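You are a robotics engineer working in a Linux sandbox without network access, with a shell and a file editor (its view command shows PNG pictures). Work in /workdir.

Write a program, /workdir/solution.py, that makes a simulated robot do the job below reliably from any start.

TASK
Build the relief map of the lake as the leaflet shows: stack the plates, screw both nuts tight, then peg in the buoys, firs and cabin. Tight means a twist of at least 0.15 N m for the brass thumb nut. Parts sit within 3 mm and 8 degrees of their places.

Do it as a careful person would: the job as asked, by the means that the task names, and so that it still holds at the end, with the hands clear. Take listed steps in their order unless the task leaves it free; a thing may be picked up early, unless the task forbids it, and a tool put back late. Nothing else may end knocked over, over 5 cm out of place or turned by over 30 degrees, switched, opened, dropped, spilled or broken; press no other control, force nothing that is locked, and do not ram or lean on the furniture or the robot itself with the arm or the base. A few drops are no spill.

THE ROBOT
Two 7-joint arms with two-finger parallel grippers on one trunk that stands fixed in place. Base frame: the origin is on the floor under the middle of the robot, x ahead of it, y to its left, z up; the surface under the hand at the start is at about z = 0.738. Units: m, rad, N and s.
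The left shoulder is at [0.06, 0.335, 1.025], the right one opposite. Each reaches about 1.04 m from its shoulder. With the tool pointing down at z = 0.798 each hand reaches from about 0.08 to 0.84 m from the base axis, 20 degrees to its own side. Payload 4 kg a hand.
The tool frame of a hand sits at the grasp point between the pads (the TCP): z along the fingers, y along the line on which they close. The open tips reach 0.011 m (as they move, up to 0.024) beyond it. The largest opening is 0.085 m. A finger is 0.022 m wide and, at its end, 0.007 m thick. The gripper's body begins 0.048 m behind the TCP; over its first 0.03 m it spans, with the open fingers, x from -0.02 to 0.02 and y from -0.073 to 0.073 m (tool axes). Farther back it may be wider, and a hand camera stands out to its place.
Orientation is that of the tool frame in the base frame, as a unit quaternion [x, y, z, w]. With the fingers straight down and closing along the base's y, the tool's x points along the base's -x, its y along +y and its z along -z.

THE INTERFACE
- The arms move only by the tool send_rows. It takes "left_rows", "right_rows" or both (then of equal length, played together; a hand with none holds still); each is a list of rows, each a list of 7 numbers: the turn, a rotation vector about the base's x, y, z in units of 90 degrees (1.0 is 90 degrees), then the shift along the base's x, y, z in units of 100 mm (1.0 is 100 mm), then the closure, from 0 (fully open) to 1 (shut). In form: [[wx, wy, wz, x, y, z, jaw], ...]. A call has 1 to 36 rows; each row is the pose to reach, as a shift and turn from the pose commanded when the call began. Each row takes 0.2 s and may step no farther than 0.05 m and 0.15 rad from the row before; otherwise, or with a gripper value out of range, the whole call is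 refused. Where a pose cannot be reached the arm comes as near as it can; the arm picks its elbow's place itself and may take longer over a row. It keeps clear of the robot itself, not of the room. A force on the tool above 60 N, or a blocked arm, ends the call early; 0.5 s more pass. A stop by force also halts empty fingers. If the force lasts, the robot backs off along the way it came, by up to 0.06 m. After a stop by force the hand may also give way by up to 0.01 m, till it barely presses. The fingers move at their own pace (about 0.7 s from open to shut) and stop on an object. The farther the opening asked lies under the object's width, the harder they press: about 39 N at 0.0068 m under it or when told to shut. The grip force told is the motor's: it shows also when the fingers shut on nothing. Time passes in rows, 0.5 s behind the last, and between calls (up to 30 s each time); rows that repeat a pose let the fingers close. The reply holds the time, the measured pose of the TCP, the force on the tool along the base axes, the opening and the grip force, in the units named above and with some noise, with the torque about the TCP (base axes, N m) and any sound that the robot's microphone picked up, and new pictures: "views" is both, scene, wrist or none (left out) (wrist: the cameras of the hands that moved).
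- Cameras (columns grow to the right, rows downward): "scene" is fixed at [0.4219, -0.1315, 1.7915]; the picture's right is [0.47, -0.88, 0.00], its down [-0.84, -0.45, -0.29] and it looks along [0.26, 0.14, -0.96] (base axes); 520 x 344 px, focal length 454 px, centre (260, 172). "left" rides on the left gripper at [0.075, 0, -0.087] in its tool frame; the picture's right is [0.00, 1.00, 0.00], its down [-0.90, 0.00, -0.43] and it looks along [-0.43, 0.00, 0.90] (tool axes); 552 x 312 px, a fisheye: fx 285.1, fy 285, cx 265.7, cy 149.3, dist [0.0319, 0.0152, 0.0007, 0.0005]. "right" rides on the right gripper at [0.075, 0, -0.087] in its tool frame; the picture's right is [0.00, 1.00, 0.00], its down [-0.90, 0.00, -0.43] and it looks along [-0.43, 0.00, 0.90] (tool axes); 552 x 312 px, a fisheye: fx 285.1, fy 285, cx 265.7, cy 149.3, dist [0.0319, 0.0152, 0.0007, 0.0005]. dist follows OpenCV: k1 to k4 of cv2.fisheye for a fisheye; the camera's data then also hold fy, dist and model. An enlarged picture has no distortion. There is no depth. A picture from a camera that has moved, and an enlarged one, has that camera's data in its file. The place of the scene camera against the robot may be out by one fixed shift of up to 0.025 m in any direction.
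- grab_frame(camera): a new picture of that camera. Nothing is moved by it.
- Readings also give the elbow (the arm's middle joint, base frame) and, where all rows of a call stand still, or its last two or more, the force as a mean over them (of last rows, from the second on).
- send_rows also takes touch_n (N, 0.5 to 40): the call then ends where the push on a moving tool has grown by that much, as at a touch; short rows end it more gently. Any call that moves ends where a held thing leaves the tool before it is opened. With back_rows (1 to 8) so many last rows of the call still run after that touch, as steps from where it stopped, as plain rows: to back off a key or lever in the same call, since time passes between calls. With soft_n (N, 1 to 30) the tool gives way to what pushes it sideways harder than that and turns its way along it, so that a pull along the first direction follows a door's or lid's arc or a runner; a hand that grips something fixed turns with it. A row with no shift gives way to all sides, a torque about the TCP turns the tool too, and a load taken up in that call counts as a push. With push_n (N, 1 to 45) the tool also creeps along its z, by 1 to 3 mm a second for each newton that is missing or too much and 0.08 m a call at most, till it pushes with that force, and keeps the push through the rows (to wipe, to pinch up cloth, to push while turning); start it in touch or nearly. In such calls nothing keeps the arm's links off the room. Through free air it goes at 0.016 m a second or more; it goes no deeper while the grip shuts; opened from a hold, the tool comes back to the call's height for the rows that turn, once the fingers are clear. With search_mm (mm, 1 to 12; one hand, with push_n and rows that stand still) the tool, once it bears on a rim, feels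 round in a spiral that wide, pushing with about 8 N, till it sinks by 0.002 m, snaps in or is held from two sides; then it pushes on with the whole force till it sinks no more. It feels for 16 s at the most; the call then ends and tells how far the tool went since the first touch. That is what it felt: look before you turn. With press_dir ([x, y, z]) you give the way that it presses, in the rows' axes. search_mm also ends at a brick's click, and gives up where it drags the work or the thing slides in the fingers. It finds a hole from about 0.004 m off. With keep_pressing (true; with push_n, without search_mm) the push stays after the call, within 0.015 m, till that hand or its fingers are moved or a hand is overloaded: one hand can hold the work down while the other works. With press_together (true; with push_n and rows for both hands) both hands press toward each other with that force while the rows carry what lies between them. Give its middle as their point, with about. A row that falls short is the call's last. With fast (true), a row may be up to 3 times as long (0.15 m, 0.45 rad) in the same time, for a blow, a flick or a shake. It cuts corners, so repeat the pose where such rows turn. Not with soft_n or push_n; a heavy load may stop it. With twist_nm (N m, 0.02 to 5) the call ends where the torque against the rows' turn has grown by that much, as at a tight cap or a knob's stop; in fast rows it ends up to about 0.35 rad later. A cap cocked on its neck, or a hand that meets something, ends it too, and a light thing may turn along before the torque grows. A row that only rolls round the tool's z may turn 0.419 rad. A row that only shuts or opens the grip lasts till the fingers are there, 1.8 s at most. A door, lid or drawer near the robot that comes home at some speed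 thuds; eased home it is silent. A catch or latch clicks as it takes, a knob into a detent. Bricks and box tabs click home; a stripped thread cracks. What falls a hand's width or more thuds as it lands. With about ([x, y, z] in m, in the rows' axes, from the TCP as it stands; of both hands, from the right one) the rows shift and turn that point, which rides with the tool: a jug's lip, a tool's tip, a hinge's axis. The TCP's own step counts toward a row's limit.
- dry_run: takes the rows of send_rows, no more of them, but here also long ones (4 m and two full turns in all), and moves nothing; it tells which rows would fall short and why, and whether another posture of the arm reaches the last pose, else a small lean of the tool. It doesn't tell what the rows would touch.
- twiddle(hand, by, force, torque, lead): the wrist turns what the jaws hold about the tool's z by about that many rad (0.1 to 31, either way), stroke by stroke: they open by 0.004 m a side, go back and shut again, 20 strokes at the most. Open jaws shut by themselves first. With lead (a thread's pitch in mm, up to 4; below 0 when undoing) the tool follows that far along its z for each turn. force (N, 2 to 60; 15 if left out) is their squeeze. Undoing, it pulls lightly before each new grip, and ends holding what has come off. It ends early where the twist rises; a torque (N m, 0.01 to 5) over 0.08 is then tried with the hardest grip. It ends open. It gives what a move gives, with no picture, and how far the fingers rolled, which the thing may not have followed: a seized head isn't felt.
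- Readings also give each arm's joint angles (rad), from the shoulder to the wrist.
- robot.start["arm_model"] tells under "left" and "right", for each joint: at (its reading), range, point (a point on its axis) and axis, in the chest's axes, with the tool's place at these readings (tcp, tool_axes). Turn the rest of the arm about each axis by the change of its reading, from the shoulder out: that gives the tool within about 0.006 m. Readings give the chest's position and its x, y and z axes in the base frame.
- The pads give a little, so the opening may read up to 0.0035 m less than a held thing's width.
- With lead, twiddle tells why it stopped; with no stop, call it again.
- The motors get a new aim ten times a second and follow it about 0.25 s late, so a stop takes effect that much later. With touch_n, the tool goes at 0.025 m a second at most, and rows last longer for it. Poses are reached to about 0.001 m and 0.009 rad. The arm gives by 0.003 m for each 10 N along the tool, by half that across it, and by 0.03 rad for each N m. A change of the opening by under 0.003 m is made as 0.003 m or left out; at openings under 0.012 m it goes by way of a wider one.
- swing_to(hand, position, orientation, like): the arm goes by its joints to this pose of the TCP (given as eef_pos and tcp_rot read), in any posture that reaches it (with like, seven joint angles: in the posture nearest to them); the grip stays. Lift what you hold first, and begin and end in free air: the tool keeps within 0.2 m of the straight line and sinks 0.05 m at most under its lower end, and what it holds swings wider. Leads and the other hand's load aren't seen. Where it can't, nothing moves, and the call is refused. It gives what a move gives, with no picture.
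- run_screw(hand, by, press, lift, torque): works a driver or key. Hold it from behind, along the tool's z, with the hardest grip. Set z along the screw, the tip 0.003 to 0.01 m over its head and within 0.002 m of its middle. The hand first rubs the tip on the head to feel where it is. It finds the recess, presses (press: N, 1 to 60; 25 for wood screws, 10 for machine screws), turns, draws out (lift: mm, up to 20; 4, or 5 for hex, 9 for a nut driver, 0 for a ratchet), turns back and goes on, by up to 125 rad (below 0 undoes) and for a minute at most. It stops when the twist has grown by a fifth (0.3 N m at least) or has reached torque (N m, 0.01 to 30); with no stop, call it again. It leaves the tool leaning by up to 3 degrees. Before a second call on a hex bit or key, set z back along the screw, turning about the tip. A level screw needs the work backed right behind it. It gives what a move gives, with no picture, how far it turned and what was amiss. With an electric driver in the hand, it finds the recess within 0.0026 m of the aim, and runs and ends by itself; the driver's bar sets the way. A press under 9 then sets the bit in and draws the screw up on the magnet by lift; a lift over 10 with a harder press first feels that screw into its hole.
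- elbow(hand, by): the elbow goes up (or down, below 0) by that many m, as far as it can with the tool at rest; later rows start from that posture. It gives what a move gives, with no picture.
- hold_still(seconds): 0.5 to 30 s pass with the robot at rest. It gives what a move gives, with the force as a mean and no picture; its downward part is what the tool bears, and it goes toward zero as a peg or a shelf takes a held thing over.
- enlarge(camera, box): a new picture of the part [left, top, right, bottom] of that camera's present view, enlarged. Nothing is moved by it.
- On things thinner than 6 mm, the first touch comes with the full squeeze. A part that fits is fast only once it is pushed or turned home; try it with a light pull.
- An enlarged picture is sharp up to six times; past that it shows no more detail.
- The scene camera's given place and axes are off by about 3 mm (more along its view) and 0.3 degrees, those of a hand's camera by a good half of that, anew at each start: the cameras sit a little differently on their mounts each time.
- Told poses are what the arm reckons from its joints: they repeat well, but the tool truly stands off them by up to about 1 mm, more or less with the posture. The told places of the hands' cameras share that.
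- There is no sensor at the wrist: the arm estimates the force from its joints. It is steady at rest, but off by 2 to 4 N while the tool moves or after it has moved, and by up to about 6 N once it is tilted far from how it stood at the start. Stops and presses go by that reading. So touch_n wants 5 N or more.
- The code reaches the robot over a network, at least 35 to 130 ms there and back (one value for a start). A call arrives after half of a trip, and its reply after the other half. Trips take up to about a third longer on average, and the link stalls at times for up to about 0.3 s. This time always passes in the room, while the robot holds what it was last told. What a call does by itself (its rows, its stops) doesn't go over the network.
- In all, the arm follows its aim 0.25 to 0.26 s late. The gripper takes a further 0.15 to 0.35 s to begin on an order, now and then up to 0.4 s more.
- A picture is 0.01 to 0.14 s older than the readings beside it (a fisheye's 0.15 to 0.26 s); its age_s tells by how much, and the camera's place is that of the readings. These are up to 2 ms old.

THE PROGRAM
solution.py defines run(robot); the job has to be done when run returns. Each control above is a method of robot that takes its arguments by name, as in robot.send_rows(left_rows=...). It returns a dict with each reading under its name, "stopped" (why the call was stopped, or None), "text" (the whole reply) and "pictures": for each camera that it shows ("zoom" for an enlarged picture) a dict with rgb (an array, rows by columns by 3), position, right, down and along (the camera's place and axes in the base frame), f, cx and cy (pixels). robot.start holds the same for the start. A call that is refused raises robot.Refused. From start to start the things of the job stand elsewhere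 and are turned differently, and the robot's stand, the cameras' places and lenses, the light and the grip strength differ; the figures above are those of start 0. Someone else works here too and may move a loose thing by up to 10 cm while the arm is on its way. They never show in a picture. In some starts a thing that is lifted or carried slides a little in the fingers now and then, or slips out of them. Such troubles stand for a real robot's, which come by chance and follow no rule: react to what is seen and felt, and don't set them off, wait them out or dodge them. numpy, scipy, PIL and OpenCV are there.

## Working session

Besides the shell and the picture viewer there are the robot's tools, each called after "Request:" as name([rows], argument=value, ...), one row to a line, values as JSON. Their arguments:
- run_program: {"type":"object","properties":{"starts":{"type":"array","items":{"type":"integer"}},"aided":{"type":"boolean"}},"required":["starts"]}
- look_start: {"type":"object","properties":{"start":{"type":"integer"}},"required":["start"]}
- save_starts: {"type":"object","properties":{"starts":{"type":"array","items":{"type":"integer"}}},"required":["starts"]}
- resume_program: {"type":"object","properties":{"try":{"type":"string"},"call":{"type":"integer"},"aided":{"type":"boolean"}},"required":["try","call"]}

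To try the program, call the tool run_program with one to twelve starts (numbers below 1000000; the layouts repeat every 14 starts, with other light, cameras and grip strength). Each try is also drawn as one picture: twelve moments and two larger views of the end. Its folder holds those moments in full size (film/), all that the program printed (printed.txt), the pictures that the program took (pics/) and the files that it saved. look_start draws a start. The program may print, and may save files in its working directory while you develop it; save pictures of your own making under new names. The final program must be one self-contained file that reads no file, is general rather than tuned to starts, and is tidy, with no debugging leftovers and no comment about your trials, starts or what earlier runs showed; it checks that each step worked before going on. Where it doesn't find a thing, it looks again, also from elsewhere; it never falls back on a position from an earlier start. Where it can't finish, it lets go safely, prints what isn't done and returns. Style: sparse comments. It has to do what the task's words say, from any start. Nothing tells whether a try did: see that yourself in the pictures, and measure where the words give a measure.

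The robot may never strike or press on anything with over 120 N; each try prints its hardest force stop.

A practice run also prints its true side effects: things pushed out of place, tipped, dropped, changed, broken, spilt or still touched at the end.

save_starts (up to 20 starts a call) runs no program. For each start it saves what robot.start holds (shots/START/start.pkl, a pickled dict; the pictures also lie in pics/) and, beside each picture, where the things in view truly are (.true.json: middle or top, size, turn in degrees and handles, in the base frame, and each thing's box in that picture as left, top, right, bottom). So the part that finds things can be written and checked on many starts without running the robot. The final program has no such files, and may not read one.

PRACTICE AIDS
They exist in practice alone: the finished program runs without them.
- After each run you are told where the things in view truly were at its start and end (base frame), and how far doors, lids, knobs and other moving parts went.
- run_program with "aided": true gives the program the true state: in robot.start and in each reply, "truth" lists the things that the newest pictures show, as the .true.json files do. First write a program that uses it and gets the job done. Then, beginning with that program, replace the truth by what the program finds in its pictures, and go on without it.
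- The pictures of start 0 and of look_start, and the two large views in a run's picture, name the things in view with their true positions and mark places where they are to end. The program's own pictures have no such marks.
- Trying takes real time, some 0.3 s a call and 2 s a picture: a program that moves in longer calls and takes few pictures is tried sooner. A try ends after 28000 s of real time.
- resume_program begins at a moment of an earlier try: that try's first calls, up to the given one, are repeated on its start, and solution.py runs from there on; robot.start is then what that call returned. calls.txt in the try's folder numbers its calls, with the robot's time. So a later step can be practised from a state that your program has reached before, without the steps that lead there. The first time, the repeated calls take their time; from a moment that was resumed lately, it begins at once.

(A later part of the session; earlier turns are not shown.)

```bash
cd /workdir && ls && cat src/a_head.py src/b_kit.py
```

```text
exp
pics
runs
shots
solution.py
src
start0
tmp
"""Builds the lake relief map: plates, thumb nuts, buoys, firs and cabin."""
import itertools
from functools import cached_property

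import cv2
import numpy as np
from scipy.ndimage import gaussian_filter1d, uniform_filter1d
from scipy.spatial.transform import Rotation

MM = 0.001
DEG = np.pi / 180
UP = np.array([0.0, 0.0, 1.0])


class Trouble(Exception):
    """A step did not go as planned."""


# Poses are 4x4 matrices.

def pose(p=(0, 0, 0), R=np.eye(3)):
    T = np.eye(4)
    T[:3, :3], T[:3, 3] = R, p
    return T


def rot(x=0.0, y=0.0, z=0.0):
    return cv2.Rodrigues(np.array([x, y, z], float))[0]


def rotvec(R):
    return Rotation.from_matrix(R).as_rotvec()


def inverse(T):
    return pose(-T[:3, 3] @ T[:3, :3], T[:3, :3].T)


def apply(T, points):
    return np.asarray(points, float) @ T[:3, :3].T + T[:3, 3]


def shifted(T, by):
    return pose(T[:3, 3] + by, T[:3, :3])


def turned(T, R, about):
    return pose(about + R @ (T[:3, 3] - about), R @ T[:3, :3])


def apart(A, B):
    return np.linalg.norm(A[:3, 3] - B[:3, 3]), np.linalg.norm(rotvec(A[:3, :3] @ B[:3, :3].T))


def yaw_of(T):
    return np.arctan2(T[1, 0], T[0, 0])


def tilt_of(T):
    return np.arccos(np.clip(T[2, 2], -1, 1))


def wrap(angle):
    return (angle + np.pi) % (2 * np.pi) - np.pi


def tool_axes(heading, lean=0.0):
    """Fingers down, camera on the side of heading; lean swings the fingers that way."""
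    return rot(z=heading) @ rot(y=-lean) @ np.diag([1.0, -1.0, -1.0])


def circle(count):
    angle = np.arange(count) * 2 * np.pi / count
    return np.c_[np.cos(angle), np.sin(angle)]


def rectangle(half_x, half_y):
    return np.array([[1, 1], [-1, 1], [-1, -1], [1, -1]]) * [half_x, half_y]


def box(x, y, z):
    return np.array(list(itertools.product(x, y, z)), float)


def at_height(points, z):
    return np.c_[points, np.full(len(points), z)]


class Shape:
    """What shows of a part, given in mm: convex solids, and flat outlines with their colour inside or outside."""

    def __init__(self, solids=(), lines=()):
        self.solids = [(points * MM, colours) for points, colours in solids]
        self.lines = [(points * MM, colours, sign) for points, colours, sign in lines]
        self.points = np.vstack([item[0] for item in self.solids + self.lines])
        self.centre = (self.points.min(0) + self.points.max(0)) / 2
        self.radius = np.linalg.norm(self.points - self.centre, axis=1).max()


def lathe(*profile):
    return np.vstack([at_height(circle(24) * radius, z) for radius, z in profile])


# The kit, in mm, with x along a board's length and z up from a part's foot.
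PLATES = ("purple", "blue", "teal", "green")
BUOYS = ("white", "red", "yellow")
DARK = ("brown", "grey", "walnut")
SHORE_RADII = {
    "purple": [21.2, 20.9, 19.9, 18.6, 17.6, 16.6, 15.8, 15.2, 14.7, 14.3, 14.1, 13.9, 13.9, 14.0, 14.4, 14.9,
               15.7, 16.5, 17.7, 19.0, 20.1, 20.8, 20.9, 20.2, 19.3, 18.5, 18.2, 17.7, 17.2, 16.7, 16.0, 15.6,
               15.2, 15.0, 14.9, 14.9, 15.0, 15.2, 15.4, 15.7, 16.1, 16.4, 16.8, 17.2, 17.7, 18.5, 19.5, 20.6],
    "blue": [37.2, 37.6, 36.2, 33.9, 31.7, 30.0, 28.8, 27.8, 27.1, 26.6, 26.3, 26.2, 26.5, 26.9, 27.8, 29.0,
             30.9, 33.3, 36.3, 39.9, 43.4, 45.7, 45.5, 42.9, 39.8, 37.9, 36.8, 35.2, 33.2, 31.2, 29.5, 28.2,
             27.1, 26.4, 25.9, 25.6, 25.6, 25.6, 25.8, 26.1, 26.5, 27.0, 27.5, 28.1, 28.9, 30.2, 32.2, 34.9],
    "teal": [54.3, 55.1, 52.9, 49.5, 46.1, 43.6, 41.7, 40.4, 39.5, 38.9, 38.5, 38.4, 38.8, 39.6, 40.9, 42.8,
             45.7, 49.5, 54.4, 60.1, 65.9, 69.8, 69.3, 64.6, 59.2, 56.4, 54.9, 52.5, 49.6, 46.8, 44.2, 42.3,
             40.7, 39.6, 38.8, 38.4, 38.3, 38.3, 38.6, 38.9, 39.3, 39.8, 40.4, 41.0, 41.9, 43.7, 46.7, 50.8],
    "green": [69.7, 71.9, 70.6, 67.1, 63.5, 60.4, 58.3, 56.9, 56.1, 55.6, 55.5, 55.7, 56.3, 57.5, 59.4, 62.2,
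              66.2, 71.5, 78.1, 85.4, 91.6, 94.4, 91.6, 84.3, 77.7, 74.6, 72.5, 69.7, 66.1, 62.6, 59.5, 57.1,
              55.2, 53.9, 52.9, 52.3, 52.0, 51.9, 52.1, 52.3, 52.5, 52.9, 53.1, 53.5, 54.6, 56.5, 60.1, 65.0],
}
SHORES = {name: circle(48) * np.array(radii)[:, None] + [10, -6] for name, radii in SHORE_RADII.items()}
POSTS = [(-85, -55), (85, 55)]
# The leaflet's places: part, plate, hole.
PLACES = [
    ("white", "purple", (-15.4, 8.8)),
    ("red", "blue", (-38.45, -6.0)),
    ("yellow", "blue", (54.55, -6.0)),
    ("white", "teal", (54.0, -26.5)),
    ("red", "teal", (33.55, 34.6)),
    ("yellow", "teal", (-35.95, 40.0)),
    ("fir", "green", (53, 60)),
    ("fir", "green", (-88, 57)),
    ("fir", "green", (-90, -24)),
    ("cabin", "green", (82, -55)),
]
RACK_SLOT = (-42, 21)
RACK_HOLES = [(x, y) for x in (-84, -42, 0, 42, 84) for y in (-21, 21) if (x, y) != RACK_SLOT]
HALF_SIZE = {**{name: (100, 70) for name in PLATES}, "base": (100, 70), "rack": (104, 41)}
THICKNESS = {**{name: 8 * MM for name in PLATES}, "base": 12 * MM, "rack": 14 * MM}
POST_TOP = 52 * MM
PIN = 6.5 * MM
COUNTS = {"white": 2, "red": 2, "yellow": 2, "fir": 3, "cabin": 1, "nut": 2}


def plate_shape(name):
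    lines = [(rectangle(100, 70), 1), (SHORES[name], -1)] + [(circle(24) * 3.62 + post, -1) for post in POSTS]
    for part, plate, place in PLACES:
        if plate == name:
            edge = rectangle(5.4, 3.4) if part == "cabin" else circle(24) * (5.25 if part in BUOYS else 2.83)
            lines.append((edge + place, -1))
    return Shape(lines=[(at_height(points, 8), (name,), sign) for points, sign in lines])


def buoy_shape(colour):
    return Shape([(lathe((5.97, 6.5), (5.97, 20.5), (3, 26.5)), (colour,)),
                  (lathe((3, 26.5), (3.97, 31.5), (2, 34.5)), (colour,))])


SHAPES = {
    **{name: plate_shape(name) for name in PLATES},
    **{name: buoy_shape(name) for name in BUOYS},
    "fir": Shape([(lathe((7.96, 6.5), (7.96, 15.5), (6, 18.5)), ("fir",)),
                  (lathe((7, 18.5), (4, 26.5)), ("fir",)), (lathe((5, 26.5), (0.3, 38.5)), ("fir",))]),
    "cabin": Shape([(np.r_[box((-11.9, 11.9), (-8.8, 8.8), [20.5]), box((-11.9, 11.9), [0], [27])], ("red",)),
                    (box((-11, 11), (-8, 8), (6.5, 20.5)), DARK)]),
    "nut": Shape([(lathe((10.7, 0), (10.7, 9), (10.5, 11), (7.5, 12.6), (3, 13.8)), ("brass", "knurl"))]),
    "base": Shape([(box((-99.9, 99.9), (-69.9, 69.9), (0.3, 11.7)), DARK)],
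                  [(at_height(rectangle(30, 24) + [10, -6], 12), ("patch", "purple"), 1)]),
    "rack": Shape(lines=[(at_height(circle(24) * 3 + hole, 14), ("wood",), -1) for hole in RACK_HOLES]
                  + [(at_height(rectangle(5.65, 3.65) + RACK_SLOT, 14), ("wood",), -1)]),
    "leaflet": Shape(lines=[(np.array([[-210, 0, 0], [210, 0, 0], [210, 148, 257], [-210, 148, 257]]),
                             ("white", "grey"), 1)]),
}
FEET = {**{name: lathe((1.7, 0), (2.5, 0.8)) * MM for name in BUOYS + ("fir",)},
        "cabin": box((-5, 5), (-3, 3), [0]) * MM, "nut": np.zeros((1, 3))}
# How a part can come to rest: turns about its x and y, in degrees.
RESTS = {**{name: [(0, 0), (0, 90)] for name in BUOYS}, "fir": [(0, 0), (0, 90), (0, 105)],
         "cabin": [(0, 0), (86, 0), (0, 86), (144, 0)], "nut": [(0, 0), (0, 90)]}


# The hand, in the tool frame.
FULL_OPENING = 85.3 * MM
CAMERA = pose((0.075, 0, -0.087), rot(y=-25.5 * DEG) @ rot(z=90 * DEG))


def tip_depth(opening):
    return (24.4 - 57.15 + np.sqrt(57.15 ** 2 - (opening / MM / 2 - 5.5) ** 2)) * MM


def pads(opening):
    gap, tip = opening / MM / 2, tip_depth(opening) / MM
    corner = circle(24)[:7] * 5 + [6, tip - 5]
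    profile = np.r_[corner, corner * [-1, 1], [[11, tip - 38], [-11, tip - 38]]]
    return [np.array([[x, side * y, z] for x, z in profile for y in (gap, gap + 6.5)]) for side in (1, -1)]


def finger_boxes(opening):
    gap, tip = opening / MM / 2, tip_depth(opening) / MM
    return [(x, (side * (gap + inner), side * (gap + outer)), (tip - back, tip - front))
            for x, inner, outer, back, front in (((-11, 11), 0, 7, 38, 0), ((-7.5, 7.5), 7, 13.5, 45, 6.5),
                                                 ((-14, 14), 0, 34, 60, 41)) for side in (1, -1)]


BODY_BOXES = [
    ((-20, 20), (-72, 72), (-85, -40)),
    ((-55, 38), (-38, 38), (-120, -81)),
    ((62, 96), (-15, 15), (-115, -83)),
    ((-38, 81), (-47, 47), (-162, -140)),
    ((-45, 45), (-45, 45), (-260, -162)),
    ((-50, 50), (-70, 70), (-360, -260)),
]
```

```bash
cd /workdir && cat src/c_vision.py src/d_world.py
```

```text
# Mean and spread of log(R/G), log(B/G) and log(G), with the table as the white balance.
TABLE_TONE = np.array([0.26, -0.48, 4.85])
COLOURS = [
    ("wood", (0.27, -0.49, 4.80), (0.05, 0.07, 0.40)),
    ("purple", (0.13, 0.26, 4.15), (0.06, 0.10, 0.40)),
    ("blue", (-0.20, 0.17, 4.55), (0.07, 0.08, 0.40)),
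    ("teal", (-0.28, -0.13, 4.85), (0.07, 0.07, 0.35)),
    ("green", (-0.07, -0.55, 4.75), (0.055, 0.08, 0.30)),
    ("fir", (-0.26, -0.47, 3.65), (0.11, 0.14, 0.38)),
    ("red", (1.08, -0.40, 3.70), (0.17, 0.22, 0.50)),
    ("white", (0.12, -0.22, 4.95), (0.05, 0.07, 0.28)),
    ("yellow", (0.27, -1.35, 4.70), (0.08, 0.19, 0.35)),
    ("brass", (0.26, -0.85, 5.05), (0.06, 0.09, 0.30)),
    ("knurl", (0.52, -1.15, 4.25), (0.10, 0.22, 0.35)),
    ("walnut", (0.34, -0.27, 4.10), (0.09, 0.08, 0.35)),
    ("brown", (0.45, -0.55, 3.55), (0.14, 0.16, 0.35)),
    ("patch", (0.03, 0.08, 3.95), (0.05, 0.07, 0.30)),
    ("grey", (0.11, -0.18, 3.65), (0.08, 0.13, 0.42)),
]


def tone_of(rgb):
    log = np.log(rgb + 6)
    return np.stack([log[..., 0] - log[..., 1], log[..., 2] - log[..., 1], log[..., 1]], -1)


class View:
    """A pinhole picture, its camera's pose and the solids of the hand that hide parts of it."""

    def __init__(self, picture, camera, balance, hand=()):
        self.rgb = picture["rgb"].astype(np.float32)
        self.f = picture["f"]
        self.middle = np.array([picture["cx"], picture["cy"]]) - 0.5
        self.size = np.array(self.rgb.shape[1::-1])
        self.eye, self.axes = camera[:3, 3], camera[:3, :3]
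        self.balance, self.hand = balance, hand
        self.masks = {}

    def project(self, points):
        local = (points - self.eye) @ self.axes
        return self.middle + self.f * local[..., :2] / np.maximum(local[..., 2:], 0.005)

    def on_plane(self, pixel, z):
        ray = self.axes @ np.r_[(pixel - self.middle) / self.f, 1]
        return self.eye + ray * (z - self.eye[2]) / ray[2]

    def scale(self, point):
        return self.f / max((point - self.eye) @ self.axes[:, 2], 0.05)

    def draw(self, solids, corner=(0, 0), size=None):
        width, height = self.size if size is None else size
        image = np.zeros((height, width), np.uint8)
        for solid in solids:
            pixels = np.clip(self.project(solid) - corner, -3e4, 3e4)
            cv2.fillConvexPoly(image, cv2.convexHull(np.int32(pixels * 8)), 1, shift=3)
        return image

    @cached_property
    def hidden(self):
        margin = 2 * int(self.f * 0.003) + 5
        return cv2.dilate(self.draw(self.hand), np.ones((margin, margin), np.uint8))

    def shows(self, pixels, border=4):
        inside = np.all((pixels > border) & (pixels < self.size - 1 - border), -1)
        column, row = np.moveaxis(np.clip(pixels + 0.5, 0, self.size - 1).astype(int), -1, 0)
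        return inside & (self.hidden[row, column] == 0)

    @cached_property
    def labels(self):
        tone = tone_of(cv2.GaussianBlur(self.rgb, (0, 0), 0.9)) - self.balance.astype(np.float32)
        costs = [np.square((tone - np.float32(mean)) / np.float32(spread)).sum(-1) + 2 * np.log(spread).sum()
                 for _, mean, spread in COLOURS]
        return np.argmin(costs, 0)

    def mask(self, colours):
        if colours not in self.masks:
            self.masks[colours] = np.float32([name in colours for name, _, _ in COLOURS])[self.labels]
        return self.masks[colours]

    def find_edges(self, pixels, normals, colours, span):
        """Offsets along the outward normals at which a region of these colours ends; nan for none."""
        steps = np.arange(-round(span) - 6, round(span) + 6.1, 0.5)
        line = pixels[:, None] + steps[None, :, None] * normals[:, None]
        across = normals[:, None, ::-1] * [1, -1]
        grids = [np.float32(line + side * across) for side in (-1.2, 0, 1.2)]

        def sample(image):
            return sum(cv2.remap(image, grid, None, cv2.INTER_LINEAR, borderMode=cv2.BORDER_REPLICATE)
                       for grid in grids) / 3

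        slope = gaussian_filter1d(sample(self.rgb), 1.6, axis=1, order=1)
        if colours[0] in PLATES:
            # Wood, cut edges and shadows differ only along this direction.
            wood = np.array([0.741, 0.571, 0.353])
            slope = slope - 0.9 * (slope @ wood)[..., None] * wood
        slope = np.linalg.norm(slope, axis=2)
        inside = uniform_filter1d(sample(self.mask(colours)), 7, axis=1)
        ending = inside[:, 6:-18] - inside[:, 18:-6]
        nearness = 1 - 0.5 * (steps[12:-12] / steps[-13]) ** 2
        rows = np.arange(len(pixels))
        best = np.argmax(slope[:, 12:-12] * ending * nearness, 1)
        found = ending[rows, best] > 0.3
        best = best + 12
        for _ in range(3):
            best = best + np.argmax([slope[rows, best + k] for k in (-1, 0, 1)], 0) - 1
        before, peak, after = (slope[rows, best + k] for k in (-1, 0, 1))
        fraction = np.clip((after - before) / (4 * peak - 2 * before - 2 * after + 1e-6), -1, 1)
        return np.where(found, steps[best] + 0.5 * fraction, np.nan)


def along_outline(view, corners, spacing):
    """Points on a closed polygon, spaced evenly in the picture, with their pixels and outward normals."""
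    pixels = view.project(corners)
    sides = np.roll(pixels, -1, 0) - pixels
    lengths = np.linalg.norm(sides, axis=1) + 1e-9
    sense = np.sign(np.sum(pixels[:, 0] * sides[:, 1] - pixels[:, 1] * sides[:, 0]))
    near = np.all(abs(pixels + sides / 2 - view.size / 2) < (view.size + abs(sides)) / 2, 1)
    ends = np.r_[0, np.cumsum(np.minimum(lengths, 1000) * near + 1e-9)]
    count = max(int(ends[-1] / spacing), 12)
    place = np.interp((np.arange(count) + 0.5) * ends[-1] / count, ends, np.arange(len(ends)))
    side, part = place.astype(int), (place % 1)[:, None]
    points = corners[side] * (1 - part) + np.roll(corners, -1, 0)[side] * part
    return points, view.project(points), sense * sides[side, ::-1] * [1, -1] / lengths[side, None]


def outlines(shape, T, view):
    """The visible edges of a shape at pose T, as (points, pixels, normals, colours)."""
    hulls = []
    for solid, _ in shape.solids:
        points = apply(T, solid)
        hulls.append(points[cv2.convexHull(np.float32(view.project(points)), returnPoints=False)[:, 0]])
    flat = [np.float32(view.project(hull)) for hull in hulls]
    spacing = np.clip(view.scale(T[:3, 3]) * shape.radius / 15, 2.5, 9)
    for index, (hull, (_, colours)) in enumerate(zip(hulls, shape.solids)):
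        points, pixels, normals = along_outline(view, hull, spacing)
        keep = view.shows(pixels)
        for other, (_, other_colours) in enumerate(shape.solids):
            if other < index or (other > index and other_colours == colours):
                keep &= [cv2.pointPolygonTest(flat[other], tuple(pixel), False) < 0 for pixel in pixels + normals]
        if keep.any():
            yield points[keep], pixels[keep], normals[keep], colours
    for corners, colours, sign in shape.lines:
        points, pixels, normals = along_outline(view, apply(T, corners), spacing)
        keep = view.shows(pixels)
        if keep.any():
            yield points[keep], pixels[keep], sign * normals[keep], colours


def fit(shape, guess, views, reach, spread, axes=np.eye(3)):
    """Moves a shape onto its edges in the views; gives the pose and the share of its edges that agree.

    The edges are sought within reach; spread is how far shift and turn, along the axes, may be off.
    """
    T = guess
    stiffness = np.kron(np.eye(2), axes.T) / np.asarray(spread)[:, None]
    for shrink in (1, 0.6, 0.3, 0.12, 0.05):
        matches, total = [], 0
        for view in views:
            scale = view.scale(apply(T, shape.centre))
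            span = max(reach * shrink * scale, 2.5)
            noise = max(span / 6, 0.08 * MM * scale)
            for points, pixels, normals, colours in outlines(shape, T, view):
                offsets = view.find_edges(pixels, normals, colours, span)
                ok = ~np.isnan(offsets)
                total += len(ok)
                aims = np.sum(pixels * normals, 1) + offsets
                matches.append((view, apply(inverse(T), points[ok]), normals[ok], aims[ok], noise))
        if sum(len(match[1]) for match in matches) < 8:
            return guess, 0.0
        for _ in range(5):
            centre = apply(T, shape.centre)
            slopes, errors = [], []
            for view, local, normals, aims, noise in matches:
                points = apply(T, local)
                seen = (points - view.eye) @ view.axes
                pull = np.c_[normals, -np.sum(normals * seen[:, :2], 1) / seen[:, 2]] @ view.axes.T
                pull *= view.f / seen[:, 2:] / noise
                slopes.append(np.c_[pull, np.cross(points - centre, pull)])
                errors.append((aims - np.sum(view.project(points) * normals, 1)) / noise)
            slopes, errors = np.vstack(slopes), np.concatenate(errors)
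            weighted = slopes.T / (1 + errors ** 2 / 2) ** 2
            drift = np.r_[centre - apply(guess, shape.centre), rotvec(T[:3, :3] @ guess[:3, :3].T)]
            spring = stiffness.T @ stiffness
            step = np.linalg.solve(weighted @ slopes + spring, weighted @ errors - spring @ drift)
            T = shifted(turned(T, rot(*step[3:]), centre), step[:3])
    return T, np.sum(abs(errors) < 3) / total


class Grid:
    """Square cells over the table; rows run along the base's y and columns along its x."""

    corner = np.array([0.0, -0.9])

    def __init__(self, cell):
        self.cell = cell
        self.shape = (round(1.8 / cell), round(1.3 / cell))

    def points(self, z):
        rows, columns = np.indices(self.shape, np.float32) * self.cell
        return np.dstack([columns + self.corner[0], rows + self.corner[1], np.full(self.shape, z)])

    def cells(self, points):
        return np.int32((points[..., :2] - self.corner) / self.cell + 0.5)

    def read(self, image, points):
        cells = np.clip(self.cells(points), 0, np.array(self.shape[::-1]) - 1)
        return image[cells[..., 1], cells[..., 0]]

    def raise_to(self, image, polygons, top, normal=UP):
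        """Raises the polygon, less its holes, to the plane through top."""
        polygons = [np.clip(self.cells(points), 0, np.array(self.shape[::-1]) - 1) for points in polygons]
        low, high = polygons[0].min(0), polygons[0].max(0) + 1
        patch = image[low[1]:high[1], low[0]:high[0]]
        inside = cv2.fillPoly(np.zeros(patch.shape, np.uint8), [np.int32(cells - low) for cells in polygons], 1)
        rows, columns = np.nonzero(inside)
        offsets = (np.c_[columns, rows] + low) * self.cell + self.corner - top[:2]
        patch[rows, columns] = np.maximum(patch[rows, columns], top[2] - offsets @ normal[:2] / normal[2])

    def mosaic(self, views, images, z):
        """The mean of the images, laid on the level z."""
        points = self.points(z)
        total, count = np.zeros((2, *self.shape), np.float32)
        for view, image in zip(views, images):
            pixels, seen = np.float32(view.project(points)), np.float32(1 - view.hidden)
            total += cv2.remap(cv2.blur(image * seen, (3, 3)), pixels, None, cv2.INTER_LINEAR)
            count += cv2.remap(seen, pixels, None, cv2.INTER_LINEAR)
        return total / np.maximum(count, 1)


def disc(radius):
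    return cv2.getStructuringElement(cv2.MORPH_ELLIPSE, (2 * round(radius) + 1,) * 2)


def board_evidence(name, view):
    if name == "rack":
        light = np.log(cv2.GaussianBlur(view.rgb[..., 0], (0, 0), 1) + 6)
        dots = cv2.morphologyEx(light, cv2.MORPH_BLACKHAT, np.ones((17, 17))) > 0.5
        return np.float32(dots & (cv2.blur(view.mask(("wood",)), (21, 21)) > 0.5))
    return view.mask({"base": ("walnut", "patch"), "leaflet": ("white", "grey")}.get(name, (name,)))


def board_template(name):
    """Where the evidence for a board should and should not be, in mm about the middle of the picture."""
    half = 240 if name == "leaflet" else 140
    image = np.zeros((2 * half + 1, 2 * half + 1), np.float32)
    if name == "rack":
        areas = [(circle(12) * 3.5 + hole, 1) for hole in RACK_HOLES + [RACK_SLOT]]
    elif name == "leaflet":
        areas = [(rectangle(230, 20), -1), (rectangle(210, 10) + [0, 10], 1)]
    else:
        areas = [(rectangle(112, 82), -2), (rectangle(100, 70), 1)] + ([(SHORES[name], -1)] if name in PLATES else [])
    for polygon, value in areas:
        cv2.fillPoly(image, [np.int32(polygon + half)], value)
    return cv2.GaussianBlur(image, (0, 0), 1.5) / np.sum(image > 0)


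class Part:
    """A peg, the cabin or a nut."""

    def __init__(self, kind, T, score=1.0):
        self.kind, self.pose, self.score = kind, T, score

    @property
    def centre(self):
        return apply(self.pose, SHAPES[self.kind].centre)

    @property
    def upright(self):
        return tilt_of(self.pose) < 25 * DEG

    def solids(self, colour=None):
        return [apply(self.pose, points) for points, colours in SHAPES[self.kind].solids
                if colour is None or colours == colour]


def colour_of(kind):
    return SHAPES[kind].solids[0][1]


def resting(kind, R, xy, level):
    """The pose of a part turned by R that rests on the level with its middle over xy."""
    shape = SHAPES[kind]
    lowest = (np.r_[shape.points, FEET[kind]] @ R[2]).min()
    return pose(np.r_[xy[:2] - (R @ shape.centre)[:2], level - lowest], R)


def overlap(part, views, masks):
    """Intersection over union between a part's expected picture and the pixels of its colour near it."""
    common = either = 0.0
    for view, mask in zip(views, masks):
        pixel, scale = view.project(part.centre), view.scale(part.centre)
        if view.shows(pixel):
            low, high = np.int32(np.clip(pixel + np.c_[[-0.026, 0.026]] * scale, 0, view.size))
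            window = np.s_[low[1]:high[1], low[0]:high[0]]
            drawn = view.draw(part.solids(colour_of(part.kind)), low, high - low) & (1 - view.hidden[window])
            seen = mask[window] & cv2.dilate(drawn, np.ones((int(0.008 * scale) | 1,) * 2, np.uint8))
            common += np.count_nonzero(drawn & seen) / scale ** 2
            either += np.count_nonzero(drawn | seen) / scale ** 2
    return common / max(either, 1e-9)


class World:
    """Where things are believed to be."""

    grid = Grid(1 * MM)

    def __init__(self, table):
        self.table = table
        self.boards = {}
        self.stack = ["base"]
        self.loose, self.fixed = [], []

    def search_board(self, name, views):
        """Finds a board anywhere in the views; gives its pose or None."""
        grid = Grid(2 * MM if name == "rack" else 4 * MM)
        evidence = grid.mosaic(views, [board_evidence(name, view) for view in views],
                               self.table + THICKNESS.get(name, 0))
        template, shrink = board_template(name), MM / grid.cell
        half = len(template) // 2
        side = 2 * round(half * shrink) + 1
        guesses = []
        for degrees in range(-130, -50, 2) if name == "leaflet" else range(0, 360 if name in PLATES else 180, 3):
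            warp = cv2.getRotationMatrix2D((half, half), -degrees, shrink)
            warp[:, 2] += side // 2 - half
            scores = cv2.filter2D(evidence, -1, cv2.warpAffine(template, warp, (side, side)))
            _, score, _, cell = cv2.minMaxLoc(scores)
            guesses.append((score, cell, degrees))
        _, cell, degrees = max(guesses)
        place = np.r_[grid.corner + np.array(cell) * grid.cell, self.table]
        near = [view for view in views if view.shows(view.project(place), -120)]
        lift, tilt = (0.02, 10 * DEG) if name in PLATES else (0.001, 0.1 * DEG)
        spread = [0.02, 0.02, lift, tilt, tilt, 10 * DEG]
        fits = [fit(SHAPES[name], pose(place, rot(z=(degrees + flip) * DEG)), near,
                    4 * MM if name == "rack" else 12 * MM, spread) for flip in ((0,) if name == "leaflet" else (0, 180))]
        T, quality = max(fits, key=lambda result: result[1])
        return T if quality > (0.15 if name in ("leaflet", "rack") else 0.4) else None

    def set_board(self, name, T):
        """Notes a new pose; what is stacked with the board or stands on it goes along."""
        if name in self.boards:
            old = self.boards[name]
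            change = T @ inverse(old)
            if name in self.stack:
                for other in self.stack:
                    self.boards[other] = change @ self.boards[other]
                for part in self.fixed:
                    part.pose = change @ part.pose
        self.boards[name] = T

    def levels(self, point, radius=0.0):
        """The heights on which something could stand at the point and round it."""
        points = point + at_height(np.r_[[[0, 0]], circle(8) * radius], 0)
        heights = np.full(len(points), self.table)
        for name, T in self.boards.items():
            if name == "leaflet":
                continue
            local = apply(inverse(T), points)[:, :2] / MM
            on = np.all(abs(local) < HALF_SIZE[name], 1)
            top = np.full(len(points), apply(T, np.r_[local[0] * MM, THICKNESS[name]])[2])
            holes = [place for _, plate, place in PLACES if plate == name]
            for hole in RACK_HOLES + [RACK_SLOT] if name == "rack" else holes:
                top[0] -= PIN * (np.linalg.norm(local[0] - hole) < 2 + radius / MM)
            if name in PLATES:
                on &= [cv2.pointPolygonTest(np.float32(SHORES[name]), tuple(xy), False) < 0 for xy in local]
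            heights = np.where(on, np.maximum(heights, top), heights)
        return heights

    def explain(self, kinds, pixel, view, views, masks):
        """The part that best explains a spot of colour in one view."""
        top = self.levels(view.on_plane(pixel, self.table + 0.035), 0.02).max()
        heights = [self.levels(view.on_plane(pixel, z + 0.015), 0.008) for z in (self.table, top)]
        choices = []
        for kind in kinds:
            for level, (about_x, about_y) in itertools.product(np.unique(np.round(heights, 3)), RESTS[kind]):
                turns = range(0, 360, 15) if about_x or about_y else range(0, 180, 15) if kind == "cabin" else [0]
                parts = []
                for degrees in turns:
                    R = rot(z=degrees * DEG) @ rot(about_x * DEG, about_y * DEG)
                    part = Part(kind, resting(kind, R, view.on_plane(pixel, level + 0.012), level))
                    corner = np.int32(pixel - 0.03 * view.scale(part.centre))
                    drawn = cv2.moments(view.draw(part.solids(colour_of(kind)), corner, 2 * np.int32(pixel - corner)))
                    middle = corner + np.array([drawn["m10"], drawn["m01"]]) / max(drawn["m00"], 1)
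                    part.pose[:3, 3] += view.on_plane(pixel, level + 0.012) - view.on_plane(middle, level + 0.012)
                    if abs(self.levels(part.centre, 0.004) - level).min() > 0.002:
                        break
                    parts.append(part)
                parts.sort(key=lambda part: -overlap(part, [view], [masks[views.index(view)]]))
                choices += parts[:2]
        choices.sort(key=lambda part: -overlap(part, views, masks))
        for part in choices[:4]:
            part.pose, _ = fit(SHAPES[part.kind], part.pose, views, 2.5 * MM,
                               [0.002, 0.002, 0.0002, 0.1 * DEG, 0.1 * DEG, 8 * DEG])
            part.score = overlap(part, views, masks)
        return max(choices[:4], key=lambda part: part.score, default=None)

    def detect(self, colour, views):
        """All loose parts of a colour that the views show."""
        kinds = [kind for kind in COUNTS if colour_of(kind) == colour]
        known = [solid for part in self.fixed for solid in part.solids(colour)]
        if "leaflet" in self.boards:
            known.append(apply(self.boards["leaflet"], SHAPES["leaflet"].points))
        scales = [view.scale(view.on_plane(view.size / 2, self.table)) for view in views]
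        masks = [np.uint8(view.mask(colour)) & (1 - view.hidden) & (1 - cv2.dilate(view.draw(known), disc(0.003 * scale)))
                 for view, scale in zip(views, scales)]
        unexplained = [mask.copy() for mask in masks]
        parts = []
        for _ in range(24):
            spots = []
            for index, (view, scale) in enumerate(zip(views, scales)):
                solid = cv2.morphologyEx(unexplained[index], cv2.MORPH_OPEN, disc(0.003 * scale))
                count, labels, stats, middles = cv2.connectedComponentsWithStats(solid)
                for label in range(1, count):
                    area = stats[label, cv2.CC_STAT_AREA] / (scale * MM) ** 2
                    if 50 < area < 1500:
                        whole = view.shows(middles[label] + circle(8) * 0.012 * scale).all()
                        spots.append((area + 1500 * whole, index, middles[label], labels == label))
            if not spots:
                break
            _, index, pixel, spot = max(spots, key=lambda item: item[0])
            place = views[index].on_plane(pixel, self.table + 0.02)
            near = [i for i, view in enumerate(views) if i == index or view.shows(view.project(place), 15)]
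            part = self.explain(kinds, pixel, views[index], [views[i] for i in near], [masks[i] for i in near])
            if part and part.score > 0.45 and all(np.linalg.norm(part.centre - other.centre) > 0.01 for other in parts):
                parts.append(part)
                for view, scale, mask in zip(views, scales, unexplained):
                    mask &= 1 - cv2.dilate(view.draw(part.solids()), disc(0.002 * scale))
            else:
                unexplained[index][spot] = 0
        return sorted(parts, key=lambda part: -part.score)

    def missing(self, kind):
        return COUNTS[kind] - sum(part.kind == kind for part in self.loose + self.fixed)

    def update(self, views):
        """Finds everything anew; gives the names of what was not found."""
        lost = []
        for name in [name for name in PLATES if name not in self.stack] + [self.stack[-1], "rack", "leaflet"]:
            T, quality = None, 0
            if name in self.boards:
                T, quality = fit(SHAPES[name], self.boards[name], views, 4 * MM, [0.003] * 3 + [1 * DEG] * 3)
            if quality < (0.15 if name == "rack" else 0.6):
                T = self.search_board(name, views)
            if T is None:
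                lost.append(name)
                continue
            self.set_board(name, T)
            if len(self.stack) == 1 and name in PLATES:
                self.table = np.median([self.boards[plate][2, 3] for plate in PLATES if plate in self.boards])
        self.loose = []
        for colour in dict.fromkeys(colour_of(kind) for kind in COUNTS if self.missing(kind)):
            for part in self.detect(colour, views):
                if self.missing(part.kind):
                    self.loose.append(part)
        return lost + [kind for kind in COUNTS if self.missing(kind)]

    def heights(self, without=()):
        """The height of whatever is uppermost, cell by cell."""
        image = np.full(self.grid.shape, self.table, np.float32)
        for name, T in self.boards.items():
            if name == "leaflet":
                self.grid.raise_to(image, [apply(T, SHAPES[name].points)], T[:3, 3], T[:3, :3] @ [0, -257, 148])
                back = apply(T, at_height(rectangle(210, 70) + [0, 218], 257) * MM)
                self.grid.raise_to(image, [back], back[0])
            elif name not in without:
                edges = [rectangle(*HALF_SIZE[name])] + ([SHORES[name]] if name in PLATES else [])
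                edges = [apply(T, at_height(edge * MM, THICKNESS[name])) for edge in edges]
                self.grid.raise_to(image, edges, edges[0][0], T[:3, 2])
        solids = [apply(self.boards["base"], at_height((circle(12) * 3 + post) * MM, POST_TOP)) for post in POSTS]
        for part in self.loose + self.fixed:
            if part not in without:
                solids += part.solids() + [apply(part.pose, np.r_[FEET[part.kind], FEET[part.kind] + PIN * UP])]
        for solid in solids:
            hull = solid[cv2.convexHull(np.float32(solid[:, :2]), returnPoints=False)[:, 0]]
            self.grid.raise_to(image, [hull], solid[np.argmax(solid[:, 2])])
        return image
```

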